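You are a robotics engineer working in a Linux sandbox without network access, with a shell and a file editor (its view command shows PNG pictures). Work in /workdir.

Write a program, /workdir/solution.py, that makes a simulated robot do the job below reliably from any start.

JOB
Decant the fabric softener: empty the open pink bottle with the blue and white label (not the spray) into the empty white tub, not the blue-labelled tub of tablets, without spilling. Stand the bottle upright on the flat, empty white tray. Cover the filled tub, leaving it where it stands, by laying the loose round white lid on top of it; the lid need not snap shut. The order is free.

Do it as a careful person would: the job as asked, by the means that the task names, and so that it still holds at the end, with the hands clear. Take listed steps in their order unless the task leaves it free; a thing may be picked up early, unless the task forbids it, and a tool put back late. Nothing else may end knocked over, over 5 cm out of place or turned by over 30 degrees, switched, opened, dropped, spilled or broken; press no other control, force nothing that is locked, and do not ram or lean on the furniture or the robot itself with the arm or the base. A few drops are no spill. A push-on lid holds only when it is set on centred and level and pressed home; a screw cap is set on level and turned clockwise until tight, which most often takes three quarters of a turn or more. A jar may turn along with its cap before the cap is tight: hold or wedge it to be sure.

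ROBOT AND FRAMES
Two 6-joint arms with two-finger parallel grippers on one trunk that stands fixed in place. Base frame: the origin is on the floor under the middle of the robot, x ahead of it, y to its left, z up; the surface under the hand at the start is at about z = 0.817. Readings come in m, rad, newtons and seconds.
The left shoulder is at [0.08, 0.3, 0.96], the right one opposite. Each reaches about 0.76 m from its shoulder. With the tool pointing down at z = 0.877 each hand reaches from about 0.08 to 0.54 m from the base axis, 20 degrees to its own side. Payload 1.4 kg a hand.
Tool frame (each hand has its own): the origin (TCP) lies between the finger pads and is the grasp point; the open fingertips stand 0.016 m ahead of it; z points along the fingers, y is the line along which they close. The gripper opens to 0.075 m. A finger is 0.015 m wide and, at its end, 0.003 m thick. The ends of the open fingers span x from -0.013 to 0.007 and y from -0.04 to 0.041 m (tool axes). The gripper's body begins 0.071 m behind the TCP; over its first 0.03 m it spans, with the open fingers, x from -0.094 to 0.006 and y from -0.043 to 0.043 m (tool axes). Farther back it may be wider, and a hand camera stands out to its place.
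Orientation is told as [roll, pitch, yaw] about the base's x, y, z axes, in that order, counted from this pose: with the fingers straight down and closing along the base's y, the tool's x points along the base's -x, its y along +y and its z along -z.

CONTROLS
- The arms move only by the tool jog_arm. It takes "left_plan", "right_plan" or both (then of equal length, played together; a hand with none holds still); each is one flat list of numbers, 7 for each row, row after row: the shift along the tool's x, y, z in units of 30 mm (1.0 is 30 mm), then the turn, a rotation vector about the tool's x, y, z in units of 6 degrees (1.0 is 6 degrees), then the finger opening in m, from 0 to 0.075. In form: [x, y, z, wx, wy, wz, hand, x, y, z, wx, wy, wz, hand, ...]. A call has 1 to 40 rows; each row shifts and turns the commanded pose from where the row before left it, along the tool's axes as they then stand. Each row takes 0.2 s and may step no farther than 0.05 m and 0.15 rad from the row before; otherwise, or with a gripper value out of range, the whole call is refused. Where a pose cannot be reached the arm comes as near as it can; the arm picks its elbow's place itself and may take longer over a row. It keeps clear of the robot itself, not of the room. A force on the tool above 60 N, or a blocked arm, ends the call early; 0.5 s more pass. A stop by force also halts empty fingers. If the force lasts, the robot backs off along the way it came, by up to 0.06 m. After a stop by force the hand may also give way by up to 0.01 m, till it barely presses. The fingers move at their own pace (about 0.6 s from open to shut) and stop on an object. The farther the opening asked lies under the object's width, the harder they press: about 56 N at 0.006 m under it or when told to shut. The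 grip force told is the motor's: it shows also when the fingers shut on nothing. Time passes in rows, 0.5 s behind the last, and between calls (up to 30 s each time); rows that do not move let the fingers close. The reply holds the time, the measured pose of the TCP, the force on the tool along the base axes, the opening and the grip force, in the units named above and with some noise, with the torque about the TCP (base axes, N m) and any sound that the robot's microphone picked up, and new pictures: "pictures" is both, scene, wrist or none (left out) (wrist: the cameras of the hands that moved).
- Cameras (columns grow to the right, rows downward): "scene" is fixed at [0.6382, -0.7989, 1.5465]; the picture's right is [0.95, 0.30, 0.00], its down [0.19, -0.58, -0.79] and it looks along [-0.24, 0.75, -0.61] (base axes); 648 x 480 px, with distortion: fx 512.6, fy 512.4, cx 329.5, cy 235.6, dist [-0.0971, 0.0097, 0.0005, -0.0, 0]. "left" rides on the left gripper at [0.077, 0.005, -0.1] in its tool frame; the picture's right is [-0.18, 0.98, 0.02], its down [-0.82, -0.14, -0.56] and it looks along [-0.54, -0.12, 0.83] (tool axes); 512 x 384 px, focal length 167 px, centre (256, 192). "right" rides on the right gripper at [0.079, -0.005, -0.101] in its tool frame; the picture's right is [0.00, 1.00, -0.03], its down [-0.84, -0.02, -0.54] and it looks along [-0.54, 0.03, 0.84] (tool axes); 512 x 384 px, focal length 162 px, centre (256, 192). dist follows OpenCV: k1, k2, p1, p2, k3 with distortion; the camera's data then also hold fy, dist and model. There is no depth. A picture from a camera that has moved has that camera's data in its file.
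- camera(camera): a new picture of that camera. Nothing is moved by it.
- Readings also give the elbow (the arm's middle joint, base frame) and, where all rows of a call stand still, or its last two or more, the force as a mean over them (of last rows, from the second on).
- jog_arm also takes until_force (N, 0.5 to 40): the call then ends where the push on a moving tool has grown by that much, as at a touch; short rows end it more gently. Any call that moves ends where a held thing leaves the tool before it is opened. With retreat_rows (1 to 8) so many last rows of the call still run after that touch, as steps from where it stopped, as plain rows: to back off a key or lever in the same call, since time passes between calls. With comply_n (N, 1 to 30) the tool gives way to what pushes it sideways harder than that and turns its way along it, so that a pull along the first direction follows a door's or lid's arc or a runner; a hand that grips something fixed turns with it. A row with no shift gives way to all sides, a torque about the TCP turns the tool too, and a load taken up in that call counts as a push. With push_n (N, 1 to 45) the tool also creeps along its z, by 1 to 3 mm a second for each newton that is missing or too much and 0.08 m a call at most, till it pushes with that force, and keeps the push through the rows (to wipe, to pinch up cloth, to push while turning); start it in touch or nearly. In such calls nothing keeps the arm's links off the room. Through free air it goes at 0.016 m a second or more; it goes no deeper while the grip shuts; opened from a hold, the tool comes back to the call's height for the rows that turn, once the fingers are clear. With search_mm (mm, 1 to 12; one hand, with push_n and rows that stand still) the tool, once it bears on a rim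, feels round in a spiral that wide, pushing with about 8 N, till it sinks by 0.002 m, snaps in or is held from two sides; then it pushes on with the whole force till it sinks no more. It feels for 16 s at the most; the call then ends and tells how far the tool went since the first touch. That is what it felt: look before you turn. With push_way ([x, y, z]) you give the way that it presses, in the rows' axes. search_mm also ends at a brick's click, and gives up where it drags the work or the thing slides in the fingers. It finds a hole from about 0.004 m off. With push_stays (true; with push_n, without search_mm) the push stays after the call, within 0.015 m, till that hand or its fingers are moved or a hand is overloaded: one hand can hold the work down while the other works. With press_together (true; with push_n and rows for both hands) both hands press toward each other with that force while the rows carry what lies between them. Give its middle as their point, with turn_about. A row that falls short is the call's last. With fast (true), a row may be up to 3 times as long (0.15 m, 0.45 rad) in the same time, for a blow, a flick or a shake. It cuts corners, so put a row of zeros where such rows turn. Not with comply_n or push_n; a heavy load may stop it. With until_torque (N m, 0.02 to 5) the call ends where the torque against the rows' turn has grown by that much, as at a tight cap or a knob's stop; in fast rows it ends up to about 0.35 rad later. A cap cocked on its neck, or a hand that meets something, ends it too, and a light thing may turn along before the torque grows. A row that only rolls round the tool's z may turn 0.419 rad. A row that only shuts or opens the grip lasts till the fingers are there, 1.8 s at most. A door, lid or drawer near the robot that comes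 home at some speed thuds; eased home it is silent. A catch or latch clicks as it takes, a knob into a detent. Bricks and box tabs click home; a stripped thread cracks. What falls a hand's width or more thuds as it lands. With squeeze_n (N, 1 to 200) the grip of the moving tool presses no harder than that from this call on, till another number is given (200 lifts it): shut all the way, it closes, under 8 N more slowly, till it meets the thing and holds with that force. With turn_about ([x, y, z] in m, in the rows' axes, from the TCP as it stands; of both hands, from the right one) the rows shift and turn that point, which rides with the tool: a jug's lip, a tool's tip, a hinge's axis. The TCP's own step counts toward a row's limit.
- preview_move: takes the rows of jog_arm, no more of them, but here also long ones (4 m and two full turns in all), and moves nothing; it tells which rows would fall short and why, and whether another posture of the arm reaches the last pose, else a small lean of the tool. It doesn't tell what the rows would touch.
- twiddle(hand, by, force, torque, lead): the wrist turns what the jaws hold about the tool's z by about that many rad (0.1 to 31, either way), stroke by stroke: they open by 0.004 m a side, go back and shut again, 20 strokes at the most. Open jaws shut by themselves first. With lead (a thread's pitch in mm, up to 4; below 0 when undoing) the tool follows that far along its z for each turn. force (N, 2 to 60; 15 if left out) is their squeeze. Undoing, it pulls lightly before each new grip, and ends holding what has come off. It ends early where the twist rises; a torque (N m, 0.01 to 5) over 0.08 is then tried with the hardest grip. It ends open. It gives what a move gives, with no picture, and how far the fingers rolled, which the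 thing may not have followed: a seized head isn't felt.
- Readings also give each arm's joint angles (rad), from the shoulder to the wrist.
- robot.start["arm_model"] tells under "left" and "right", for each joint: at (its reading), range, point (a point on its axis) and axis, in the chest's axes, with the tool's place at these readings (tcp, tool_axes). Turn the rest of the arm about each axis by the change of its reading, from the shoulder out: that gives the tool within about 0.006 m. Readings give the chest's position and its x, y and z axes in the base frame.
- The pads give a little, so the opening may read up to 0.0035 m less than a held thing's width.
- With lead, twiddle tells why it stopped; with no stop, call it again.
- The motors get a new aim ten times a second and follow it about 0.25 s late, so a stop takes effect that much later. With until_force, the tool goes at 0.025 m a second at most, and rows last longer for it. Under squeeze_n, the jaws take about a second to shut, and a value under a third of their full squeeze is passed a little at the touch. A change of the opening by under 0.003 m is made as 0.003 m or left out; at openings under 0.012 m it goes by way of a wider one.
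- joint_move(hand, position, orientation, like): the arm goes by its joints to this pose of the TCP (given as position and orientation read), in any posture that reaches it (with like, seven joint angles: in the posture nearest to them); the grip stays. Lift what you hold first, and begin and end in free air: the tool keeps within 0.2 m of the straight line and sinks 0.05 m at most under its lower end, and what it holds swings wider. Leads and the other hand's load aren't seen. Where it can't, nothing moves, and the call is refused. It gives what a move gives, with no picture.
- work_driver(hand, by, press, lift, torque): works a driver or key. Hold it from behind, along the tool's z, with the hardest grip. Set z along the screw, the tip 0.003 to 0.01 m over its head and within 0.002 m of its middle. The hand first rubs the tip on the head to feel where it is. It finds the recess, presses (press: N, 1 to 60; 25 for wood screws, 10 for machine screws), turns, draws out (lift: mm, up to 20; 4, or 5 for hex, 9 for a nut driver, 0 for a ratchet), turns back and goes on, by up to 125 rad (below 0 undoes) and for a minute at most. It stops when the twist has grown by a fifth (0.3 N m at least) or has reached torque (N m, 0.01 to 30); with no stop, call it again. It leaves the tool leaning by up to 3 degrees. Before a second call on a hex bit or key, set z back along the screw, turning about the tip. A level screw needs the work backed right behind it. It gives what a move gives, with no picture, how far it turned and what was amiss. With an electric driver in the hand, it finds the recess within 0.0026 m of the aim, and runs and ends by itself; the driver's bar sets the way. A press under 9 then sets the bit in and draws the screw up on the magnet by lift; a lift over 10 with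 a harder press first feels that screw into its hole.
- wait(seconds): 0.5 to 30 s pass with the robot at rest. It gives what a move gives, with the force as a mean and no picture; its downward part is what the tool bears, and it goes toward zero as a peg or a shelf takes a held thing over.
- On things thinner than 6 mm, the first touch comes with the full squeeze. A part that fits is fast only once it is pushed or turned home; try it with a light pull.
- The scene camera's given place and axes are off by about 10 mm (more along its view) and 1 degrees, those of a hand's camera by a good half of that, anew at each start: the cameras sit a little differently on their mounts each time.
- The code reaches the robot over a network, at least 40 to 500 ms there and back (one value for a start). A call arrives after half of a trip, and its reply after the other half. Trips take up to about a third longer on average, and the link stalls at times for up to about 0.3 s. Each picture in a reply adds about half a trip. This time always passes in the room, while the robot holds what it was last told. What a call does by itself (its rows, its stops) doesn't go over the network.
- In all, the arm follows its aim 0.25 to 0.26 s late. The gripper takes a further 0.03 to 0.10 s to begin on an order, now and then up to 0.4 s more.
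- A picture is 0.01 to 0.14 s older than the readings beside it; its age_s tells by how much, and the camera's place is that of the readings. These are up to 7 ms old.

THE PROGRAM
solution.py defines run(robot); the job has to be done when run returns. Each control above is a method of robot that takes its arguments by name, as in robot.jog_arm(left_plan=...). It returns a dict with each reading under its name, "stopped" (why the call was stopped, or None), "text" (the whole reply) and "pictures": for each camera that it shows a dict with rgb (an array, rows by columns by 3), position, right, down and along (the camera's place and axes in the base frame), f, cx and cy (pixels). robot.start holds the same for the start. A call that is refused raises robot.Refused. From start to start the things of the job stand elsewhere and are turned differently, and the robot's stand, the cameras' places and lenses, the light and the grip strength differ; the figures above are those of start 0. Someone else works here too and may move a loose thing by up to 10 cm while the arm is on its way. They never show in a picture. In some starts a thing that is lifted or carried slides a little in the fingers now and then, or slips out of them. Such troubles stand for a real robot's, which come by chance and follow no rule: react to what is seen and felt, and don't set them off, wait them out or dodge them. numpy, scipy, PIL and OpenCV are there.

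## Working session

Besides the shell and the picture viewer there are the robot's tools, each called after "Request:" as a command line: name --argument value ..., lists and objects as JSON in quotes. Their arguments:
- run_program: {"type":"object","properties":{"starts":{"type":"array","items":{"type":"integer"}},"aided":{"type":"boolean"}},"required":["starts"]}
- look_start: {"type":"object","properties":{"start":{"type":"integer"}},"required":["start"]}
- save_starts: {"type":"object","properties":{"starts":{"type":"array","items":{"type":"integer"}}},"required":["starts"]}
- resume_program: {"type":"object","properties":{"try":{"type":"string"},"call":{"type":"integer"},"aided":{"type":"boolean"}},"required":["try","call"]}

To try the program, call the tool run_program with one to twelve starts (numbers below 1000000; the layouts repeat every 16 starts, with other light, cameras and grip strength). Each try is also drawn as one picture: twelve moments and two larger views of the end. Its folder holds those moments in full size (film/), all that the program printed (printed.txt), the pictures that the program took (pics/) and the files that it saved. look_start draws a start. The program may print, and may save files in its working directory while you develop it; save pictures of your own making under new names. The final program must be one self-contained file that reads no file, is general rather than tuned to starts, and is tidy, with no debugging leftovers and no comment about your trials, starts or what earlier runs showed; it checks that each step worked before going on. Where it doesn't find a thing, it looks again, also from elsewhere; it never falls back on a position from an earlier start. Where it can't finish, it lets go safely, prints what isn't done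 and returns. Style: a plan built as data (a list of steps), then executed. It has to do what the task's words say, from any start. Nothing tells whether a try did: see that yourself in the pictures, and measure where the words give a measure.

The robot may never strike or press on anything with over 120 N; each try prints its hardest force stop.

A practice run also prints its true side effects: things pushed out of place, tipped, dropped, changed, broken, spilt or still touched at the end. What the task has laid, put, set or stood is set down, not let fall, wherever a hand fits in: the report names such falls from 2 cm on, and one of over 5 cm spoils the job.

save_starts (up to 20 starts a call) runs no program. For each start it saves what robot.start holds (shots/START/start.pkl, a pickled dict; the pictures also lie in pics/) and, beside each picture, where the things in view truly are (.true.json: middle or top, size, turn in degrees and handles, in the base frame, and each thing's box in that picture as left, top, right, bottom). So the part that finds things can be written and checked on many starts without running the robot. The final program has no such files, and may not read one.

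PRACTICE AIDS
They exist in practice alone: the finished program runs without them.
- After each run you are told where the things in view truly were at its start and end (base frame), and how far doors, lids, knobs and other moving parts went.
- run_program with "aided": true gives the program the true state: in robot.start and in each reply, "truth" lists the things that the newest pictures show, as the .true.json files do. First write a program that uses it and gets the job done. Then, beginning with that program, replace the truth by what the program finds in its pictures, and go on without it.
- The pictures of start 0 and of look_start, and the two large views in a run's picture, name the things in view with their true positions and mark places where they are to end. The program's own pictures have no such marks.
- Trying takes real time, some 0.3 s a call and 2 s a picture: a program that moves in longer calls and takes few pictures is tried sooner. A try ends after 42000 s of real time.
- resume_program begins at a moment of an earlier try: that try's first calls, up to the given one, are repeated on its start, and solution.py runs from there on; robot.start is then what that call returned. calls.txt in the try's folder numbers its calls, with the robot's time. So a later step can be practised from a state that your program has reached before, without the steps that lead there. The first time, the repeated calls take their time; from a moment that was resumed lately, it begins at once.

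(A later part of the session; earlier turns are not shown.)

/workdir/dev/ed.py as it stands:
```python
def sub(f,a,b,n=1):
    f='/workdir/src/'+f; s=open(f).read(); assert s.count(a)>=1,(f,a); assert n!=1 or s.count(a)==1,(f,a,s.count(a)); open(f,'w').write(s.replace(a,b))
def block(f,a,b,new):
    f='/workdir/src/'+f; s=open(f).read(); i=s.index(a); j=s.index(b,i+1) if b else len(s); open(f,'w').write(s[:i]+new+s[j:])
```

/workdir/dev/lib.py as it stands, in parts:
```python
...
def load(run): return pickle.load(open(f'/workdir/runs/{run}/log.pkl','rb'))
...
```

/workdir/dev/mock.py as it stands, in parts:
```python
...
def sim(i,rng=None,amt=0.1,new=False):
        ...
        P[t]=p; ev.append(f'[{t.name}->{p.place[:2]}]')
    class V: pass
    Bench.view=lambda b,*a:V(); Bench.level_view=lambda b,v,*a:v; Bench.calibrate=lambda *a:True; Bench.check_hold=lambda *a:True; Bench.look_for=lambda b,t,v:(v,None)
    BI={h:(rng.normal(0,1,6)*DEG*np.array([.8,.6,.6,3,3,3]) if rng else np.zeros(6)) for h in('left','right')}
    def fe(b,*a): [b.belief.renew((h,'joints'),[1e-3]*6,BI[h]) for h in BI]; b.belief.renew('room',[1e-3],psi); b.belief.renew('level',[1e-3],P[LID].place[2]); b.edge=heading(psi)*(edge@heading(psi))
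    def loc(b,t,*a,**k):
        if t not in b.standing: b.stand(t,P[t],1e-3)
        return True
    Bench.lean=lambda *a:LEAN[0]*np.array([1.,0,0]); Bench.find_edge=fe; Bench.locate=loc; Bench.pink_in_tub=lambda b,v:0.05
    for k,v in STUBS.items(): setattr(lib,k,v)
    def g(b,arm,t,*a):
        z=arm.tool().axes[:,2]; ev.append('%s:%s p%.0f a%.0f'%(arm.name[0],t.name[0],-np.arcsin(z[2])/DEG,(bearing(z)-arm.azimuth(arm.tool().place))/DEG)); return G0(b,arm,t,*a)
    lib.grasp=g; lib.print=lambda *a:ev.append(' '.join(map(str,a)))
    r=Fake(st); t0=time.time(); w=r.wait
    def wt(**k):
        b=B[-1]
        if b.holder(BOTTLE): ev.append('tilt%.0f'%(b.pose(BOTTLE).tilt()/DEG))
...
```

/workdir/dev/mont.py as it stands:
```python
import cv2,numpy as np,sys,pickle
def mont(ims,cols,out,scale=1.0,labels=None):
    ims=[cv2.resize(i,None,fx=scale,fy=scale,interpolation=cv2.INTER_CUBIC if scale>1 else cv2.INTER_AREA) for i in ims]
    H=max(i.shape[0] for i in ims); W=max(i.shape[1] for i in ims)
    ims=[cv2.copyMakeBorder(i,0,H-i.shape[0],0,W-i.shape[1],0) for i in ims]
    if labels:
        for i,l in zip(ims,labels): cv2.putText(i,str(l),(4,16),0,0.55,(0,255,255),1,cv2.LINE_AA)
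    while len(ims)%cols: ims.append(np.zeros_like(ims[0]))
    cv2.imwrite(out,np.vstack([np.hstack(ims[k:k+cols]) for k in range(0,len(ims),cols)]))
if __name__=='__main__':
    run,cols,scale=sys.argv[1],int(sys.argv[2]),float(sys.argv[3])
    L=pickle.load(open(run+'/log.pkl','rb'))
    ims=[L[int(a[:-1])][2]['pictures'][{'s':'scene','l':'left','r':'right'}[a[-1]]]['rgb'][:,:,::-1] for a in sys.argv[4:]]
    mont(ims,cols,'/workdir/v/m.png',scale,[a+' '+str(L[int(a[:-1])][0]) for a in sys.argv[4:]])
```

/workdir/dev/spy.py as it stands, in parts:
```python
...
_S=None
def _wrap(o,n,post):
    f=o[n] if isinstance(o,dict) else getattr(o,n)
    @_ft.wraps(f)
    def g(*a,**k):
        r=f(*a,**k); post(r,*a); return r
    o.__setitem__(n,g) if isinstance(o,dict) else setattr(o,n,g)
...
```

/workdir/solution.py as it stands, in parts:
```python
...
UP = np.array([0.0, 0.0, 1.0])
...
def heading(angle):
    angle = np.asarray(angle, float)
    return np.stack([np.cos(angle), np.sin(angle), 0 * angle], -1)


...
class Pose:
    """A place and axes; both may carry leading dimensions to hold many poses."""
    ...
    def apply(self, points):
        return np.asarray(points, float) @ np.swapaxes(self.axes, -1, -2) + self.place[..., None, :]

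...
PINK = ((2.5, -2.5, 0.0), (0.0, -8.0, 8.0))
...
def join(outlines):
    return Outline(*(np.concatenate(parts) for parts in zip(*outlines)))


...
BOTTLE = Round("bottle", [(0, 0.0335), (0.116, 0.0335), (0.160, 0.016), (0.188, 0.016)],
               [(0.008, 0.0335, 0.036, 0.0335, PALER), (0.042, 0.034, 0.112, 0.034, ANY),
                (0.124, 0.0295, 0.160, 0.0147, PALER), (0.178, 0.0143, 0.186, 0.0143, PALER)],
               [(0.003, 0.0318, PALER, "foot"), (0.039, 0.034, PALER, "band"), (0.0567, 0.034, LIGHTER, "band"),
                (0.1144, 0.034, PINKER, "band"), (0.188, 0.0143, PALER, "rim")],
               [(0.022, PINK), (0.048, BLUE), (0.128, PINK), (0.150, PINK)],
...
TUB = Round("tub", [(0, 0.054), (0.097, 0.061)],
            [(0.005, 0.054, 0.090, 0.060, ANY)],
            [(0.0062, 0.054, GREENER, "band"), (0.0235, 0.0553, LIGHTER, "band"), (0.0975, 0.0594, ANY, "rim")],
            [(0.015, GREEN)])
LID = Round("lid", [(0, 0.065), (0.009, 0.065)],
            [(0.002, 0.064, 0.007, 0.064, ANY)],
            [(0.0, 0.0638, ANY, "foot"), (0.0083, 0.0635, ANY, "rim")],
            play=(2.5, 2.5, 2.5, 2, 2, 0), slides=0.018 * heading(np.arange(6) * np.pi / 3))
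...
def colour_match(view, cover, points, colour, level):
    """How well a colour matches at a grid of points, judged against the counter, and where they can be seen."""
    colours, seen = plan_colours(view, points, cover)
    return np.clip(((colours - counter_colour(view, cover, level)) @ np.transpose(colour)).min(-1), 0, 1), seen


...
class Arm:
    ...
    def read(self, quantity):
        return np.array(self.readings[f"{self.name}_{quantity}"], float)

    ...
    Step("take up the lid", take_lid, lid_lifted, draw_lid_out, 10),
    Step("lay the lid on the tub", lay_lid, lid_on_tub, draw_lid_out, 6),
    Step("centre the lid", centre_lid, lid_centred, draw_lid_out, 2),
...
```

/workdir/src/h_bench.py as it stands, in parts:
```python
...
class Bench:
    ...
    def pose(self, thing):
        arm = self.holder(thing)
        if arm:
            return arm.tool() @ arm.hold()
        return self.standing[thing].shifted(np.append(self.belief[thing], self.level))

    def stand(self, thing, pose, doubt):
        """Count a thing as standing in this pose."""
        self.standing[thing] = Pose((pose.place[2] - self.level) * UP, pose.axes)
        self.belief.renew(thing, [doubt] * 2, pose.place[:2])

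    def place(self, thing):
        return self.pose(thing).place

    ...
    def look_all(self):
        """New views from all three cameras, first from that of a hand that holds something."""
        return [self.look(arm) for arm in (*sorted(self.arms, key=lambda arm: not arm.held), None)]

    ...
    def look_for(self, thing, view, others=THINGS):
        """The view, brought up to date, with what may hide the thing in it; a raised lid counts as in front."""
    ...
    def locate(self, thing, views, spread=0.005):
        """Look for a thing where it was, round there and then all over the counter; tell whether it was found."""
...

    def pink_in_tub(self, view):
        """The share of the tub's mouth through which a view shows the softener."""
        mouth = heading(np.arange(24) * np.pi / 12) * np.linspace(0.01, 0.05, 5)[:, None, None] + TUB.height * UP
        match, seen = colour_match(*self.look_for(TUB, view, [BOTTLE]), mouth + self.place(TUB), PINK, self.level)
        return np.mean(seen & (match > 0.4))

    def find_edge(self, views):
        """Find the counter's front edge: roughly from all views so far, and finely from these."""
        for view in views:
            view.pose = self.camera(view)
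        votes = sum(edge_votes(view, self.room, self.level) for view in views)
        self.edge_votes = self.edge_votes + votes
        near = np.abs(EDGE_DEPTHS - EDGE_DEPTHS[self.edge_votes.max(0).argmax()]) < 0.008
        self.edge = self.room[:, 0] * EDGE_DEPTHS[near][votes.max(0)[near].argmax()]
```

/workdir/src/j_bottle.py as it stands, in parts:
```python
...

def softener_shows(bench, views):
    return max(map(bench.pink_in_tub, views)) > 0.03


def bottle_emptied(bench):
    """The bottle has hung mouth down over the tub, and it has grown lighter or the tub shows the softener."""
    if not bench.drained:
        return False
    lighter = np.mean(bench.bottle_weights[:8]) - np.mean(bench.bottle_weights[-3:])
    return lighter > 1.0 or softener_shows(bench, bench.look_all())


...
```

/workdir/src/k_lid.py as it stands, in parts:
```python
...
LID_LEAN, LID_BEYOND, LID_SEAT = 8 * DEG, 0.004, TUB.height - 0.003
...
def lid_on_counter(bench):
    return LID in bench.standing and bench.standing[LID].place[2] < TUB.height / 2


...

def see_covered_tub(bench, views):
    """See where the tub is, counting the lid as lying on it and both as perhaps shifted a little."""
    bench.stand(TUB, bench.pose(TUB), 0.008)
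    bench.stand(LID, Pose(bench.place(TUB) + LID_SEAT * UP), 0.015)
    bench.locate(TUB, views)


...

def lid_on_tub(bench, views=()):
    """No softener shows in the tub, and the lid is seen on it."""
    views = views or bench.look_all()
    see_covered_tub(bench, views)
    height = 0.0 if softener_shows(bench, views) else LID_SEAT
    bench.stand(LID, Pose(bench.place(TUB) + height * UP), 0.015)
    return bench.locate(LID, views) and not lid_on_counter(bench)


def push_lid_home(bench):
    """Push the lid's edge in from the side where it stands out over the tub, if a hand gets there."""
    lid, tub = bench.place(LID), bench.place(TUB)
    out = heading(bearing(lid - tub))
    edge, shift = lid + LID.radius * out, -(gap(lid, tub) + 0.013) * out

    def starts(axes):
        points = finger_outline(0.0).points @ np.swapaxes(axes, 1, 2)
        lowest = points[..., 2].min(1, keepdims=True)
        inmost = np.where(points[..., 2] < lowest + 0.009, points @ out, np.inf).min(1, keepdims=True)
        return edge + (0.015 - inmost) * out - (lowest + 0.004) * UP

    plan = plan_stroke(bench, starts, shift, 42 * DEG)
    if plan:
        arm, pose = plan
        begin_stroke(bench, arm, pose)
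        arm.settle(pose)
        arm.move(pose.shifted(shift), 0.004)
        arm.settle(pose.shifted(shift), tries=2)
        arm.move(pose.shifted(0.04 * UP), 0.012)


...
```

```bash
cd /workdir; cat src/a_head.py src/b_arm.py src/c_shapes.py src/e_find.py src/g_motion.py
```

```text
"""Decant the fabric softener, stand the bottle on the tray and cover the tub.

Things are found by fitting their outlines to the pictures.  The straight lines
of the room tell how each camera, and so each hand, is truly turned.  The job is
a list of steps, each with an action and a check (see PLAN at the end).
"""
from collections import Counter, namedtuple
from itertools import product

import cv2
import numpy as np
from scipy.spatial.transform import Rotation

DEG = np.pi / 180
MM = 0.001
UP = np.array([0.0, 0.0, 1.0])


class Setback(Exception):
    """A step went wrong in a way that another attempt may mend."""


# ---------------------------------------------------------------- geometry

def unit(v):
    v = np.asarray(v, float)
    return v / np.maximum(np.linalg.norm(v, axis=-1, keepdims=True), 1e-12)


def turn(vector):
    """Rotation matrices of rotation vectors."""
    vector = np.array(vector, float)
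    return Rotation.from_rotvec(vector.reshape(-1, 3)).as_matrix().reshape(vector.shape + (3,))


def turn_vector(matrix):
    return Rotation.from_matrix(matrix).as_rotvec()


def turn_onto(a, b):
    """The smallest rotation that takes direction a to direction b."""
    axis = np.cross(a, b)
    return turn(unit(axis) * np.arctan2(np.linalg.norm(axis), np.dot(a, b)))


def heading(angle):
    angle = np.asarray(angle, float)
    return np.stack([np.cos(angle), np.sin(angle), 0 * angle], -1)


def bearing(v):
    return np.arctan2(v[..., 1], v[..., 0])


def gap(a, b):
    """Level distance between two points."""
    return float(np.hypot(a[0] - b[0], a[1] - b[1]))


def dot(a, b):
    return (a * b).sum(-1)


def tool_axes(azimuth, pitch, roll=0.0):
    """Axes of a tool that points along azimuth, pitch below level, rolled about its z."""
    angles = np.stack(np.broadcast_arrays(azimuth, pitch + np.pi / 2, roll), -1)
    return Rotation.from_euler("ZYZ", angles).as_matrix()


class Pose:
    """A place and axes; both may carry leading dimensions to hold many poses."""

    def __init__(self, place, axes=None):
        self.place = np.array(place, float)
        self.axes = np.eye(3) if axes is None else np.array(axes, float)

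    def __matmul__(self, other):
        return Pose(self.place + (self.axes @ other.place[..., None])[..., 0], self.axes @ other.axes)

    def __getitem__(self, index):
        return Pose(self.place[index], self.axes[index])

    def inverse(self):
        back = np.swapaxes(self.axes, -1, -2)
        return Pose(-(back @ self.place[..., None])[..., 0], back)

    def apply(self, points):
        return np.asarray(points, float) @ np.swapaxes(self.axes, -1, -2) + self.place[..., None, :]

    def shifted(self, shift):
        return Pose(self.place + shift, self.axes)

    def tilt(self):
        return np.arccos(np.clip(self.axes[..., 2, 2], -1, 1))

    def line_to(self, other, step=0.01, swing=3 * DEG):
        """Poses along the straight way to another pose, that one included."""
        vector = turn_vector(other.axes @ self.axes.T)
        shift = other.place - self.place
        count = int(max(np.linalg.norm(shift) / step, np.linalg.norm(vector) / swing)) + 1
        part = np.arange(1, count + 1)[:, None] / count
        return Pose(self.place + part * shift, turn(part * vector) @ self.axes)


def stack(*poses):
    """Rows of poses from equally long lists of them."""
    return Pose(np.stack([pose.place for pose in poses], 1), np.stack([pose.axes for pose in poses], 1))


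# ---------------------------------------------------------------- the arm's build

UPPER_ARM, FOREARM, WRIST_LINK, HAND_LENGTH, HAND_OFFSET, ELBOW_BEND = 0.264, 0.2522, 0.074, 0.1663, 0.044, 0.2403
JOINT_LOW = np.array([-2.58, -1.53, 0.42, -1.535, 0.22, -2.059])
JOINT_HIGH = np.array([3.01, 2.05, 3.05, 1.535, 2.92, 2.059])
WIDE_OPEN = 0.075


def arm_root(side):
    return np.array([0.06, 0.3 * side, 0.96])


def solve_joints(side, tool):
    """The six joint angles that give a tool pose; out of reach, the elbow passes its limit."""
    x, z = tool.axes[..., 0], tool.axes[..., 2]
    wrist = tool.place - HAND_LENGTH * z - HAND_OFFSET * x - arm_root(side)
    azimuth = bearing(wrist)
    out = heading(azimuth)
    droop = np.arctan2(dot(z, out), z[..., 2]) % (2 * np.pi)
    veer = np.arcsin(np.clip(dot(z, heading(azimuth + np.pi / 2)), -1, 1))
    a, b = dot(wrist, out) - 0.02 - WRIST_LINK * np.sin(droop), wrist[..., 2] - WRIST_LINK * np.cos(droop)
    cosine = (a * a + b * b - UPPER_ARM ** 2 - FOREARM ** 2) / (2 * UPPER_ARM * FOREARM)
    fold = np.arccos(np.clip(cosine, -1, 1))
    shoulder = np.arctan2(a, b) - np.arctan2(FOREARM * np.sin(fold), UPPER_ARM + FOREARM * np.cos(fold))
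    elbow = fold + ELBOW_BEND - np.maximum(cosine - 1, 0)
    unrolled = np.cos(droop)[..., None] * out - np.sin(droop)[..., None] * UP
    roll = np.arctan2(dot(np.cross(unrolled, x), z), dot(unrolled, x))
    return np.stack([-side * azimuth, shoulder, elbow, droop - shoulder - elbow,
                     np.pi / 2 + side * veer, -side * roll], -1)


def joint_room(joints):
    """How far the joint nearest to its limit is from it."""
    return np.minimum(joints - JOINT_LOW, JOINT_HIGH - joints).min(-1)


def arm_chain(side, joints):
    """The places of shoulder, elbow, forearm root and both wrist joints, and the tool's pose."""
    swing, shoulder, elbow, bend, veer, roll = np.moveaxis(np.asarray(joints, float), -1, 0)[..., None]
    out, sideways = heading(-side * swing[..., 0]), heading(np.pi / 2 - side * swing[..., 0])

    def along(angle):
        return np.sin(angle) * out + np.cos(angle) * UP

    droop, veer = shoulder + elbow + bend, side * (veer - np.pi / 2)
    first = arm_root(side) + 0.02 * out
    second = first + UPPER_ARM * along(shoulder)
    third = second + FOREARM * along(shoulder + elbow - ELBOW_BEND)
    wrist = third + WRIST_LINK * along(droop)
    z = np.cos(veer) * along(droop) + np.sin(veer) * sideways
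    x = (turn(-side * roll * z) @ along(droop + np.pi / 2)[..., None])[..., 0]
    tool = Pose(wrist + HAND_LENGTH * z + HAND_OFFSET * x, np.stack([x, np.cross(z, x), z], -1))
    return (first, second, third - 0.245 * along(shoulder + elbow), third, wrist), tool


def box(*spans):
    return np.array(list(product(*spans)), float)


BALL = unit(np.delete(box(*3 * [(-1, 0, 1)]), 13, 0))


def rod(a, b, radius):
    return np.concatenate([np.add(a, radius * BALL), np.add(b, radius * BALL)])


def arm_parts(side, joints):
    """Convex clouds of points round the arm's links."""
    chain = arm_chain(side, joints)[0]
    return [rod(a, b, 0.045) for a, b in zip(chain, chain[1:])]


def hand_parts(opening):
    """Convex clouds of points, in the tool's frame: two fingers, body, motor, camera."""
    finger = np.concatenate([box((-0.005, 0.006), (0, 0.003), (0.016,)), box((-0.025, 0.006), (0, 0.008), (-0.01,)),
                             box((-0.075, 0.006), (0,), (-0.062,)), box((-0.02, 0.006), (0.027,), (-0.06,))])
    fingers = [(finger + [0, opening / 2, 0]) * [1, side, 1] for side in (-1, 1)]
    return fingers + [box((-0.094, 0.006), (-0.043, 0.043), (-0.095, -0.066)),
                      rod((-0.044, 0, -0.11), (-0.044, 0, -0.18), 0.034),
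                      rod((0.088, 0, -0.115), (0.02, 0, -0.15), 0.018)]


def skin(parts):
    """Points spread through convex clouds, for telling how near they come to something."""
    points = np.concatenate(parts + [(part[:, None] + part).reshape(-1, 3) / 2 for part in parts if len(part) < 20])
    return points[np.unique(np.round(points / 0.01), axis=0, return_index=True)[1]]


# ---------------------------------------------------------------- shapes

# How red, green and blue change across an edge, going outward or upward.
ANY = (0.0, 0.0, 0.0)
LIGHTER = (0.33, 0.33, 0.33)
PINKER = (1.0, -1.0, 0.0)
PALER = (-1.0, 1.0, 0.0)
GREENER = (-0.2, 0.6, -1.0)

# Colours, as tests on the logarithms of red, green and blue, less the counter's, that all reach 1 on that colour.
PINK = ((2.5, -2.5, 0.0), (0.0, -8.0, 8.0))
BLUE = ((-2.0, 0.0, 2.0), (0.0, -3.0, 3.0))
GREEN = ((0.0, 6.0, -6.0), (-25.0, 25.0, 0.0), (0.0, -2.5, 0.0))

Outline = namedtuple("Outline", "points along across change")


def join(outlines):
    return Outline(*(np.concatenate(parts) for parts in zip(*outlines)))


def stroke(a, b, across, change, count):
    """Outline samples along a straight edge."""
    a, b = np.array(a, float), np.array(b, float)
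    part = (np.arange(count)[:, None] + 0.5) / count
    return Outline(a + part * (b - a), *(np.tile(v, (count, 1)) for v in ((b - a) / count, across, change)))


class Round:
    """A thing that is round about its z, with the origin under its foot.

    walls: (height, radius, height, radius, change) of the flanks that show in outline.
    rings: (height, radius, change, kind) of its level edges; kind is "foot", "band" or "rim".
    tints: (height, colour) of the coloured zones that tell it from other things.
    play: how much it may have shifted (mm) and turned (degrees) in the fingers between two looks.
    slides: the larger shifts by which it may have slipped in the fingers.
    """
    yaws = (0.0,)

    def __init__(self, name, profile, walls, rings, tints=(), play=(0,) * 6, slides=()):
        self.name, self.walls, self.rings, self.tints, self.slides = name, walls, rings, tints, slides
        self.play = np.array(play) * np.repeat([MM, DEG], 3)
        self.heights, self.radii = np.array(profile).T
        self.height, self.radius = self.heights[-1], self.radii.max()
        spokes = heading(np.arange(16) * np.pi / 8)
        levels = np.union1d(self.heights, np.arange(0, self.height, 0.02))
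        self.cloud = np.concatenate([spokes * np.interp(h, self.heights, self.radii) + h * UP for h in levels])

    def outline(self, eye):
        """The edges that show from the eye, which is given in the thing's own frame."""
        far, toward = max(np.hypot(eye[0], eye[1]), 1e-6), bearing(eye)
        parts = []
        for h0, r0, h1, r1, change in self.walls:
            cosine = (r0 + (r1 - r0) / (h1 - h0) * (eye[2] - h0)) / far
            if abs(cosine) < 0.95:
                for out in heading(toward + np.array([-1, 1]) * np.arccos(cosine)):
                    parts.append(stroke(r0 * out + h0 * UP, r1 * out + h1 * UP, out, change,
                                        max(3, int((h1 - h0) / 0.004))))
        for h, r, change, kind in self.rings:
            count = int(2 * np.pi * r / 0.005)
            out = heading(toward + np.arange(count) * 2 * np.pi / count)
            whole = (kind == "rim" and eye[2] > h) or (kind == "foot" and eye[2] < h)
            if not whole:
                out = out[out @ eye > r + 0.08 * far]
            across = np.tile(UP, (len(out), 1)) if kind == "band" else out + (UP if kind == "rim" else -UP)
            if whole:
                across = out
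            parts.append(Outline(r * out + h * UP, np.cross(UP, out) * 0.005, across, np.tile(change, (len(out), 1))))
        return join(parts)

    def distance(self, points):
        """About how far points, in the thing's frame, lie outside it."""
        out = np.hypot(points[..., 0], points[..., 1]) - np.interp(points[..., 2], self.heights, self.radii)
        return outside(out, points[..., 2] - self.height)


class Tray:
    """A shallow oblong dish with rounded corners, with the origin under its middle."""
    name = "tray"
    half = np.array([0.085, 0.070])
    corner, height, floor, radius = 0.016, 0.015, 0.003, 0.10
    yaws, tints = np.arange(0, 180, 5) * DEG, ()

    def __init__(self):
        self.cloud = np.array([[x * self.half[0], y * self.half[1], h]
                               for x, y, h in product((-1, 1), (-1, 1), (0, self.height))])

    def outline(self, eye):
        parts = []
        for k, out in enumerate(heading(np.arange(4) * np.pi / 2)):
            middle = out * (self.half[k % 2] - 0.001) + self.height * UP
            side = np.cross(UP, out) * (self.half[1 - k % 2] - self.corner)
            parts.append(stroke(middle - side, middle + side, out, ANY, 22))
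        return join(parts)

    def distance(self, points):
        return outside((np.abs(points[..., :2]) - self.half).max(-1), points[..., 2] - self.height)


def outside(a, b):
    """Signed distance from a square corner, given the distances beyond its two faces."""
    return np.hypot(np.maximum(a, 0), np.maximum(b, 0)) + np.minimum(np.maximum(a, b), 0)


BOTTLE = Round("bottle", [(0, 0.0335), (0.116, 0.0335), (0.160, 0.016), (0.188, 0.016)],
               [(0.008, 0.0335, 0.036, 0.0335, PALER), (0.042, 0.034, 0.112, 0.034, ANY),
                (0.124, 0.0295, 0.160, 0.0147, PALER), (0.178, 0.0143, 0.186, 0.0143, PALER)],
               [(0.003, 0.0318, PALER, "foot"), (0.039, 0.034, PALER, "band"), (0.0567, 0.034, LIGHTER, "band"),
                (0.1144, 0.034, PINKER, "band"), (0.188, 0.0143, PALER, "rim")],
               [(0.022, PINK), (0.048, BLUE), (0.128, PINK), (0.150, PINK)],
               play=(4, 4, 3, 2, 2, 0), slides=np.outer(np.arange(1, 6), -0.02 * UP))
TUB = Round("tub", [(0, 0.054), (0.097, 0.061)],
            [(0.005, 0.054, 0.090, 0.060, ANY)],
            [(0.0062, 0.054, GREENER, "band"), (0.0235, 0.0553, LIGHTER, "band"), (0.0975, 0.0594, ANY, "rim")],
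            [(0.015, GREEN)])
LID = Round("lid", [(0, 0.065), (0.009, 0.065)],
            [(0.002, 0.064, 0.007, 0.064, ANY)],
            [(0.0, 0.0638, ANY, "foot"), (0.0083, 0.0635, ANY, "rim")],
            play=(2.5, 2.5, 2.5, 2, 2, 0), slides=0.018 * heading(np.arange(6) * np.pi / 3))
TRAY = Tray()
THINGS = (BOTTLE, TUB, LID, TRAY)

# The outline of a finger as its camera sees it: x, y beyond the pad, z in the tool's frame.
FINGER_TIP = MM * np.array((6.2, 0.7, 14.8))
FINGER_INNER = MM * np.array([(3.4, 0.1, 15.9), (-5.2, 0.1, 15.8), (-10.2, 0.0, 10.1), (-18.0, 0.0, 1.2),
                              (-27.0, 0.6, -9.0), (-35.8, 1.2, -18.6), (-43.9, 1.8, -27.2)])
FINGER_OUTER = MM * np.array([(5.9, 2.3, 15.3), (6.0, 3.0, 13.1), (6.1, 5.7, -2.8), (6.4, 7.2, -12.2),
                              (6.7, 11.8, -24.0), (6.8, 16.3, -35.1), (6.9, 20.1, -44.2)])


def finger_outline(opening):
    parts = []
    for side, (line, out) in product((-1, 1), ((FINGER_INNER, -1), (FINGER_OUTER, 1))):
        line = (line + [0, opening / 2, 0]) * [1, side, 1]
        parts += [stroke(a, b, (0, side * out, 0), LIGHTER, 5) for a, b in zip(line, line[1:])]
        tip = (FINGER_TIP + [0, opening / 2, 0]) * [1, side, 1]
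        parts += 3 * [stroke(tip - [0, 0.002, 0], tip + [0, 0.002, 0], (1, 0, 1), LIGHTER, 1)]
    return join(parts)


# ---------------------------------------------------------------- searching the counter

CELL = 0.003
PLAN_GRID = np.moveaxis(np.mgrid[0.30:0.93:CELL, -0.66:0.66:CELL, 0:1], 0, -1)[:, :, 0]
EDGE_DEPTHS, EDGE_THICKNESSES = np.arange(0.33, 0.66, MM), np.arange(0.04, 0.075, 0.002)[:, None]


def plan_colours(view, points, cover):
    """Logarithms of the colours at a grid of points, and where they can be seen."""
    return np.log(np.maximum(view.sample(view.project(points)), 0) + 10), view.shows(points, cover)


def counter_colour(view, cover, level):
    colours, seen = plan_colours(view, PLAN_GRID[60:130:4, ::6] + level * UP, cover)
    return np.median(colours[seen] if seen.sum() > 50 else np.log(view.image + 10).reshape(-1, 3), 0)


def colour_match(view, cover, points, colour, level):
    """How well a colour matches at a grid of points, judged against the counter, and where they can be seen."""
    colours, seen = plan_colours(view, points, cover)
    return np.clip(((colours - counter_colour(view, cover, level)) @ np.transpose(colour)).min(-1), 0, 1), seen


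def tint_scores(view, cover, thing, feet, combine=np.min):
    """How well the colours agree with the thing standing at each of a grid of places, and how much of it shows."""
    scores, shown = [], []
    for toward in heading(bearing(view.pose.place - feet) + np.reshape([-0.4, 0.4], (2, 1, 1))):
        zones = [colour_match(view, cover, feet + height * UP + toward * np.interp(height, thing.heights, thing.radii),
                              colour, feet[0, 0, 2]) for height, colour in thing.tints]
        shown.append(np.mean([seen for _, seen in zones], 0) ** 3)
        scores.append(combine([np.where(seen, match, 1) for match, seen in zones], 0) * shown[-1])
    return np.mean(scores, 0), np.mean(shown, 0)


def rim_scores(view, cover, thing, level):
    """For each yaw, how well the edges agree with the thing's rim over each place, and how much of it shows."""
    colours, seen = plan_colours(view, PLAN_GRID + (level + thing.height) * UP, cover)
    down, across = (cv2.Scharr(colours.mean(-1), -1, *way) / 16 * seen for way in ((0, 1), (1, 0)))
    power = down ** 2 + across ** 2
    busy = cv2.blur(power / (power + 0.1 ** 2), (23, 23))
    power += 0.03 ** 2
    outline, reach = thing.outline(10 * UP), int(thing.radius / CELL) + 5
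    top = outline.points[:, 2] > thing.height - 0.0015

    def gather(field, cells, weights):
        kernel = np.zeros((2 * reach + 1,) * 2, np.float32)
        np.add.at(kernel, tuple(cells.T), weights / len(cells))
        return cv2.filter2D(field, -1, cv2.GaussianBlur(kernel, (3, 3), 0.6), borderType=cv2.BORDER_CONSTANT)

    for yaw in thing.yaws:
        cells = np.round((outline.points[top] @ turn(-yaw * UP))[:, :2] / CELL).astype(int) + reach
        angle = 2 * (bearing(outline.across[top]) + yaw)
        if yaw == 0:
            shown = gather(seen.astype(np.float32), cells, 1.0)
        yield (gather((down ** 2 - across ** 2) / power, cells, np.cos(angle))
               + gather(2 * down * across / power, cells, np.sin(angle)) - 0.5 * busy), shown


def likely_poses(looks, thing, level, allowed, count=4):
    """The allowed poses on the counter at which the (view, cover) pairs together look most like the thing."""
    slack = cv2.getStructuringElement(cv2.MORPH_ELLIPSE, (9, 9))
    total, weight = np.zeros((2, len(thing.yaws)) + PLAN_GRID.shape[:2])
    for view, cover in looks:
        clues = list(enumerate(rim_scores(view, cover, thing, level))) if thing is not BOTTLE else []
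        if thing.tints:
            clues.append((0, 0.7 * np.array(tint_scores(view, cover, thing, PLAN_GRID + level * UP))))
        for k, (scores, shown) in clues:
            total[k] += cv2.GaussianBlur(cv2.dilate(scores, slack), (0, 0), 2)
            weight[k] += shown
    merit = np.where(allowed, total / (weight + 0.3), -1)
    for _ in range(count):
        k, row, column = np.unravel_index(np.argmax(merit), merit.shape)
        yield Pose(PLAN_GRID[row, column] + level * UP, turn(thing.yaws[k] * UP))
        merit[:, max(row - 8, 0):row + 9, max(column - 8, 0):column + 9] = -1


def edge_votes(view, room, level):
    """For each thickness and depth, how well a view agrees with the counter's front edge lying there.

    Its upper corner shows as a line, and so does the lower one from in front; behind it, all is of one colour.
    """
    grid = np.stack(np.meshgrid(EDGE_DEPTHS, np.arange(-0.5, 0.5, 0.01), level, indexing="ij"), -1)[:, :, 0]
    colours, seen = plan_colours(view, grid @ room.T, None)

    def along_edge(values, shown):
        return np.array([np.median(row[part]) if part.sum() > 15 else 0 for row, part in zip(values, shown)])

    strength = np.sqrt(along_edge(np.abs(colours[3:] - colours[:-3]).mean(-1), seen[3:] & seen[:-3]))
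    ahead, _, above = (view.pose.place - level * UP) @ room
    lower = EDGE_DEPTHS - np.maximum(EDGE_DEPTHS - ahead, 0) * EDGE_THICKNESSES / (above + EDGE_THICKNESSES)
    lines = sum(np.interp(depths, EDGE_DEPTHS[3:] - 1.5 * MM, strength) for depths in (EDGE_DEPTHS, lower))
    unlike = along_edge(np.abs(colours - counter_colour(view, None, level)).max(-1), seen)
    strange = np.cumsum(np.clip(unlike - 0.3, 0, 0.3)[::-1])[::-1]
    return (lines - 0.15 * strange) * (1 if view.arm else 0.3)


# ---------------------------------------------------------------- moving an arm

JOINT_STIFFNESS = np.array([80.0, 80.0, 80.0, 22.0, 14.0, 10.0])
JOINT_FRICTION = DEG * np.array([0.2, 0.45, 0.45, 0.3, 0.2, 0.15])
HAND_SLACK = [1.5 * MM] * 3 + [0.4 * DEG] * 3


class Arm:
    """One arm.  Poses given to it and taken from it are true ones, with the errors of its readings taken out."""

    def __init__(self, robot, name, belief, readings):
        self.robot, self.name, self.belief, self.readings = robot, name, belief, readings
        self.side = 1 if name == "left" else -1
        self.command, self.asked, self.calibrated = self.read_pose(), WIDE_OPEN, False
        self.mount = self.read_pose().inverse() @ View(robot.start["pictures"][name]).pose
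        self.held, self.weight = None, 0.0
        self.first_hold = self.taken_at = self.taken_from = None
        self.home_lever = self.levers(self.joints())[:3]
        belief.renew((name, "joints"), DEG * np.array([0.8, 0.6, 0.6, 2.5, 2.5, 2.5]))
        belief.renew((name, "shift"), [2.5 * MM] * 3)
        belief.renew((name, "slack"), HAND_SLACK)

    def read(self, quantity):
        return np.array(self.readings[f"{self.name}_{quantity}"], float)

    def read_pose(self):
        axes = Rotation.from_euler("xyz", self.read("orientation")).as_matrix() * [-1, 1, -1]
        return Pose(self.read("position"), axes)

    def joints(self):
        return solve_joints(self.side, self.read_pose())

    def levers(self, joints):
        """Shift and turn of the tool for a unit turn of each joint."""
        here, moved = (arm_chain(self.side, q)[1] for q in (joints, joints + 1e-5 * np.eye(6)))
        return np.hstack([moved.place - here.place, turn_vector(moved.axes @ here.axes.T)]).T / 1e-5

    def errors(self):
        bias, slack = self.belief[self.name, "joints"], self.belief[self.name, "slack"]
        return bias, self.belief[self.name, "shift"] + slack[:3] - self.home_lever @ bias, turn(slack[3:])

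    def tool(self, joints=None):
        bias, shift, twist = self.errors()
        pose = arm_chain(self.side, (self.joints() if joints is None else joints) + bias)[1]
        return Pose(pose.place + shift, pose.axes @ twist)

    def joints_for(self, pose):
        bias, shift, twist = self.errors()
        return solve_joints(self.side, Pose(pose.place - shift, pose.axes @ twist.T)) - bias

    def hold(self):
        """The held thing's pose in the tool's frame."""
        return self.first_hold @ nudged(Pose([0, 0, 0]), self.belief[self.name, "hold"])

    def room(self, pose):
        return joint_room(self.joints_for(pose))

    def azimuth(self, place):
        return bearing(place - arm_root(self.side))

    def distance(self, points):
        """About how far points lie from the hand and the forearm."""
        _, elbow, _, bend, wrist = arm_chain(self.side, self.joints())[0]
        balls = (self.tool().apply([-0.09 * UP])[0], 0.11), (wrist, 0.05), (bend, 0.06), ((elbow + bend) / 2, 0.07)
        return np.min([np.linalg.norm(points - middle, axis=-1) - radius for middle, radius in balls], 0)

    def sag(self, joints):
        """How far each joint gives under one newton at the tool."""
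        return -self.levers(joints)[2] / JOINT_STIFFNESS

    def lag(self):
        return solve_joints(self.side, self.command) - self.joints()

    def felt_weight(self):
        """The load on the hand, from how far the joints have given; it falls as something bears the hand."""
        pattern = self.sag(self.joints()) / JOINT_FRICTION
        return float(-pattern @ (self.lag() / JOINT_FRICTION) / (pattern @ pattern))

    def follow(self, path, step=0.03, swing=0.12):
        """Go through joint postures, leading the joints by what load and friction take; step and swing are per row."""
        path = np.vstack([self.joints(), path])
        tools = arm_chain(self.side, path)[1]
        turns = np.linalg.norm(turn_vector(tools.axes[1:] @ np.swapaxes(tools.axes[:-1], 1, 2)), axis=1)
        shifts = np.linalg.norm(np.diff(tools.place, axis=0), axis=1)
        clock = np.append(0, np.cumsum(np.maximum(shifts / step, turns / swing) + 1e-9))
        ticks = np.linspace(0, 1, int(1.5 * clock[-1]) + 2)
        ticks = clock[-1] * (ticks - 0.5 * np.sin(2 * np.pi * ticks) / (2 * np.pi))
        postures = np.column_stack([np.interp(ticks, clock, column) for column in path.T])
        rest = self.lag() + self.weight * self.sag(path[0])
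        lead = np.clip(rest, -JOINT_FRICTION, JOINT_FRICTION)
        rest, commands = rest - lead, []
        for before, posture in zip(postures, postures[1:]):
            lead = np.clip(lead + 2 * (posture - before), -JOINT_FRICTION, JOINT_FRICTION)
            rest = rest * np.exp(-np.abs(posture - before).max() / 0.15)
            commands.append(np.clip(posture + lead + rest - self.weight * self.sag(posture),
                                    JOINT_LOW + [0.01, 0.01, -0.12, 0.01, 0.0, 0.01], JOINT_HIGH - 0.01))
        self.send(arm_chain(self.side, commands + commands[-1:])[1])

    def send(self, poses, **options):
        """Command these poses, one row each where a row can be so long."""
        ends = [self.command]
        for pose in poses:
            ends += ends[-1].line_to(pose, 0.048, 0.145)
        for first in range(0, len(ends) - 1, 40):
            part = ends[first:first + 41]
            moves = [a.inverse() @ b for a, b in zip(part, part[1:])]
            rows = [[*move.place / 0.03, *turn_vector(move.axes) / (6 * DEG), self.asked] for move in moves]
            before = self.joints()
            reply = self.robot.jog_arm(**{f"{self.name}_plan": np.ravel(rows).tolist()}, **options)
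            self.readings.update(reply)
            swing = np.abs(self.joints() - before).max()
            self.belief.renew((self.name, "slack"), HAND_SLACK, keep=0.98 * np.exp(-swing))
            self.command = part[-1]
            if reply["stopped"] or "out of reach" in reply["text"]:
                self.command = self.read_pose()
                raise Setback(f"the {self.name} arm stopped short ({reply['stopped'] or 'out of reach'})")

    def move(self, pose, step=0.02, swing=0.1):
        """Go straight to a pose."""
        path = self.joints_for(self.tool().line_to(pose))
        if joint_room(path).min() < min(joint_room(self.joints()), 0) - 0.06:
            raise Setback(f"the {self.name} hand cannot go straight to where it has to")
        self.follow(path, step, swing)

    def settle(self, pose, within=2 * MM, tries=4, point=(0, 0, 0)):
        """Correct the hand till a point that rides with it is where the pose puts it; return what is left."""
        for attempt in range(tries + 1):
            here = self.tool()
            miss = np.linalg.norm(here.apply([point]) - pose.apply([point]))
            if attempt == tries or max(miss, 0.1 * np.linalg.norm(turn_vector(here.axes.T @ pose.axes))) < within:
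                return miss
            self.follow(self.joints_for(pose), 0.008, 0.04)

    def bear(self, weight):
        """Where the hand rests on something, let it carry this weight; below zero it presses down."""
        joints, self.weight = self.joints(), weight
        self.send(self.command.line_to(arm_chain(self.side, joints - weight * self.sag(joints))[1]))

    def fingers(self, opening, **options):
        self.asked = opening
        self.send([self.command] * 3, **options)
        return float(self.read("opening"))
```

```bash
cd /workdir; grep -n -A8 "^207 " runs/024_start140/trace.txt | cut -c1-150 | head -20; python3 - <<'E'
import pickle,sys
sys.path.insert(0,'dev')
from mont import mont
ims=[];lab=[]
for run,ks in (('024_start140',(204,205,206)),('022_start137',(197,198,199))):
    L=pickle.load(open(f'runs/{run}/log.pkl','rb'))
    for k in ks:
        for n,p in L[k][2].get('pictures',{}).items():
            ims.append(p['rgb'][:,:,::-1].copy());lab.append(f'{run} {k} {n}')
mont(ims,2,'v/m.png',1.0,lab); print(lab)
E
```

```text
143:207 300.0 locate tub True r0.74/0.7 s0.75/0.6 [ 0.55 -0.06  0.86] tilt 0.0
144:207 300.0 pink right 0.12 lightened 2.1
145:207 300.0 pink None 0.07 lightened 2.1
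146:207 300.0 locate lid False  [ 0.55  -0.06   0.816] tilt 0.0
147:207 300.0 SETBACK the lid is not on the tub
148:207 300.0 >> secure_loads
149-208 303.0 >> withdraw
150-208 303.0 >> survey
151-213 308.7 locate bottle True s0.76/1.0 l0.76/1.0 r0.78/1.0 [0.63  0.298 0.908] tilt 0.0
152-213 308.7 locate tub True l0.82/1.0 r0.76/1.0 s0.70/1.0 [ 0.549 -0.06   0.859] tilt 0.0
153-213 308.7 locate lid False  [ 0.55  -0.06   0.815] tilt 0.0
154-213 308.7 locate tray True s0.90/0.8 l0.93/0.8 r0.95/0.8 [0.631 0.298 0.818] tilt 0.0
155-218 319.2 locate lid True r0.49/0.7 l0.50/0.5 s0.45/0.5 [ 0.549 -0.062  0.816] tilt 0.0
156-218 319.2 >> draw_lid_out
['024_start140 206 right', '022_start137 199 right']
```

View /workdir/v/m.png

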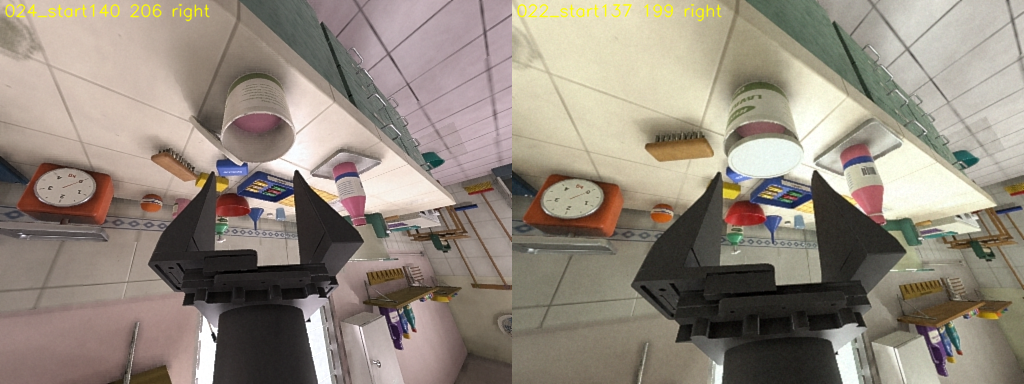

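```bash
cd /workdir; cat dev/t24.py dev/replay.py dev/ed.py dev/build.sh; grep -n "pink" dev/spy.py
```

```text
# exact replay of a logged run with its own solution.py; stops at the n-th Setback containing a text
import pickle,sys,os,numpy as np
def replay(run,text):
    L=pickle.load(open(f'/workdir/runs/{run}/log.pkl','rb')); src=open(f'/workdir/runs/{run}/solution.py').read()
    d=f'/tmp/rp/{run}'; os.makedirs(d,exist_ok=True); os.chdir(d)
    G={'__name__':'sol'}; exec(compile(src,'sol','exec'),G)
    class Stop(BaseException): pass
    class R:
        start=L[0][2]; Refused=ValueError; i=0
        def __getattr__(s,n):
            def f(**k):
                s.i+=1; assert L[s.i][0]==n,(s.i,n); return L[s.i][2]
            return f
    S=G['Setback']; i0=S.__init__; F=[]
    def init(e,*a):
        i0(e,*a)
        if text in a[0]: F.append(sys._getframe(1).f_locals.copy()); raise Stop
    S.__init__=init
    try: G['run'](R())
    except Stop: pass
    np.set_printoptions(precision=3,suppress=True,linewidth=200)
    return G,F[0]
from lib import *
import lib
class End(BaseException): pass
class Replay:
    Refused=ValueError
    def __init__(s,run,stop=10**9): s.L=load(run); s.start=s.L[0][2]; s.i=0; s.stop=stop; s.last=s.start
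    def camera(s,camera):
        if s.i>=s.stop: raise End
        j=s.i+1
        while j<len(s.L) and s.L[j][0]!='camera': s.last=s.L[j][2]; B[-1].readings.update(s.last); j+=1
        if j>=len(s.L) or s.L[j][1]['camera']!=camera: print('diverged at',j); raise End
        s.i=j; return s.L[j][2]
    def jog_arm(s,**k):
        if s.i>=s.stop: raise End
        if s.i+1<len(s.L) and s.L[s.i+1][0]!='camera': s.i+=1; s.last=s.L[s.i][2]
        return s.last
    wait=jog_arm
B=[]; VS={}; I0=Bench.__init__; V0=Bench.view
def _i(b,r): B.append(b); I0(b,r)
def _v(b,*a): v=V0(b,*a); VS[b.robot.i]=v; return v
Bench.__init__=_i; Bench.view=_v
def upto(run,i):
    try: lib.run(Replay(run,i))
    except End: pass
    return B[-1]
def sub(f,a,b,n=1):
    f='/workdir/src/'+f; s=open(f).read(); assert s.count(a)>=1,(f,a); assert n!=1 or s.count(a)==1,(f,a,s.count(a)); open(f,'w').write(s.replace(a,b))
def block(f,a,b,new):
    f='/workdir/src/'+f; s=open(f).read(); i=s.index(a); j=s.index(b,i+1) if b else len(s); open(f,'w').write(s[:i]+new+s[j:])
#!/bin/sh
# ./build.sh [extra dev files...]  (no args: final program)
cd /workdir; cat src/*.py > solution.py; for f in "$@"; do cat dev/$f >> solution.py; done; python3 -c "exec(open('/workdir/solution.py').read())"
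5:_NM={'bottle':'pink softener bottle','tub':'soap paste tub','tray':'enamel soap tray','lid':'lid'}
41:_wrap(Bench,'pink_in_tub',lambda r,b,v:_S.p('pink',v.arm and v.arm.name,'%.2f'%r,'lightened %.1f'%(np.mean(b.bottle_weights[:8])-np.mean(b.bottle_weights[-3:]))))
```

```bash
cd /workdir; rm -rf src_ctx5; cp -r src src_ctx5; cd dev; python3 - <<'E'
from ed import *
block('h_bench.py','    def pink_in_tub','    def find_edge','''    def pink_share(self, thing, view):
        """The share of the tub's mouth, or of the lid's face, in which a view shows the softener."""
        disc = heading(np.arange(24) * np.pi / 12) * np.linspace(0.01, 0.05, 5)[:, None, None] + thing.height * UP
        match, seen = colour_match(*self.look_for(TUB, view, [BOTTLE]), self.pose(thing).apply(disc), PINK, self.level)
        return np.mean(seen & (match > 0.4))

''')
sub('j_bottle.py','''def softener_shows(bench, views):
    return max(map(bench.pink_in_tub, views)) > 0.03''','''def softener_shows(bench, thing, views):
    return max(bench.pink_share(thing, view) for view in views) > 0.03''')
sub('j_bottle.py','softener_shows(bench, bench.look_all())','softener_shows(bench, TUB, bench.look_all())')
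block('k_lid.py','def lid_on_tub','def push_lid_home','''def lid_on_tub(bench, views=()):
    """The lid's outline is seen on the tub; if softener shows within it, it is only the rim of the open tub."""
    views = views or bench.look_all()
    see_covered_tub(bench, views)
    bench.stand(LID, Pose(bench.place(TUB) + LID_SEAT * UP), 0.015)
    found = bench.locate(LID, views)
    if not lid_on_counter(bench) and softener_shows(bench, LID, views):
        bench.stand(LID, Pose(bench.place(TUB)), 0.015)
    return found and not lid_on_counter(bench)


''')
s=open('spy.py').read()
s=s.replace("""_wrap(Bench,'pink_in_tub',lambda r,b,v:_S.p('pink',v.arm""","""_wrap(Bench,'pink_share',lambda r,b,t,v:_S.p('pink',t.name,v.arm""")
open('spy.py','w').write(s)
s=open('mock.py').read()
s=s.replace("Bench.pink_in_tub=lambda b,v:0.05","Bench.pink_share=lambda b,t,v:0.1*(t is TUB)")
open('mock.py','w').write(s)
E
./build.sh spy.py; cat > t25.py <<'E'
# replay a logged run with its own code; at every lid_on_tub also evaluate the new code's version on a copy of the state
import pickle,sys,os,copy,numpy as np,re
new=''.join(open(f'/workdir/src/{f}').read() for f in sorted(os.listdir('/workdir/src')) if f.endswith('.py'))
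def fn(name,ind=''):
    m=re.search(rf'^{ind}def {name}\(.*?(?=^{ind}def |^\S)',new,re.S|re.M); import textwrap; return textwrap.dedent(m.group(0))
def replay(run):
    L=pickle.load(open(f'/workdir/runs/{run}/log.pkl','rb')); src=open(f'/workdir/runs/{run}/solution.py').read()
    d=f'/tmp/rp/{run}'; os.makedirs(d,exist_ok=True); os.chdir(d)
    G={'__name__':'sol'}; exec(compile(src,'sol','exec'),G); G['print']=lambda *a,**k:None
    class R:
        start=L[0][2]; Refused=ValueError; i=0
        def __getattr__(s,n):
            def f(**k):
                s.i+=1; assert L[s.i][0]==n,(s.i,n); return L[s.i][2]
            return f
    r=R(); old=G['lid_on_tub']
    exec(fn('pink_share','    '),G); ps=G['pink_share']; out=[]
    G['Bench'].pink_share=lambda b,t,v:(out.append(round(ps(b,t,v),2)),out[-1])[1]
    if 'see_covered_tub' not in G: return
    exec(fn('softener_shows').replace('softener_shows','ss2')+fn('lid_on_tub').replace('softener_shows','ss2').replace('lid_on_tub','lot2'),G)
    def both(b,views=()):
        views=views or b.look_all(); out.clear()
        keep=copy.deepcopy(b.belief.__dict__,{id(t):t for t in G['THINGS']}),{t:copy.deepcopy(p) for t,p in b.standing.items()}; poses=[v.pose for v in views]
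        n=G['lot2'](b,views); g=G['gap'](b.place(G['LID']),b.place(G['TUB']))
        b.belief.__dict__.update(keep[0]); b.standing=keep[1]
        for v,p in zip(views,poses): v.pose=p
        o=old(b,views); sys.stdout.write(f'{run} {r.i} old {o} new {n} {out} gap {g*1000:.0f}\n'); return o
    G['lid_on_tub']=both; G['PLAN'][:]=[s._replace(check=both) if 'lay the lid' in s.aim else s for s in G['PLAN']]
    try: G['run'](r)
    except (AssertionError,IndexError) as e: sys.stdout.write(f'{run} diverged {e}\n')
replay(sys.argv[1])
E
nproc; for r in 024_start140 022_start137 022_start128 023_start129 024_start141 024_start143; do (timeout 500 python3 t25.py $r 2>&1 | tail -8) & done; wait
```

```text
2
024_start143 194 old True new True [np.float64(0.0), np.float64(0.0), np.float64(0.0)] gap 1
024_start143 197 old True new True [np.float64(0.0), np.float64(0.0)] gap 1
024_start143 206 old True new True [np.float64(0.0), np.float64(0.0), np.float64(0.0)] gap 1
024_start141 208 old True new True [np.float64(0.0), np.float64(0.0), np.float64(0.0)] gap 1
024_start141 211 old True new True [np.float64(0.0), np.float64(0.0)] gap 1
024_start141 220 old True new True [np.float64(0.0), np.float64(0.0), np.float64(0.0)] gap 1
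023_start129 217 old True new True [np.float64(0.0), np.float64(0.0), np.float64(0.0)] gap 10
023_start129 221 old True new True [np.float64(0.0), np.float64(0.0)] gap 12
023_start129 224 old True new True [np.float64(0.0), np.float64(0.0)] gap 11
023_start129 227 old True new True [np.float64(0.0), np.float64(0.0)] gap 11
024_start140 192 old True new True [np.float64(0.0), np.float64(0.0), np.float64(0.0)] gap 3
024_start140 195 old True new True [np.float64(0.0), np.float64(0.0)] gap 3
024_start140 207 old False new False [np.float64(0.06), np.float64(0.08)] gap 0
```

```bash
cd /workdir/dev; python3 mock.py 0 10 2>&1 | tail -5; cd ..; cat src/*.py | awk 'length>120'; dev/build.sh spy.py
```

```text
0 1s l:b p19 a-0 | tilt130 | r:l p12 a38 | Done.
10 2s r:b p14 a0 | tilt130 | l:b p19 a0 | r:l p10 a39 | Done.
```

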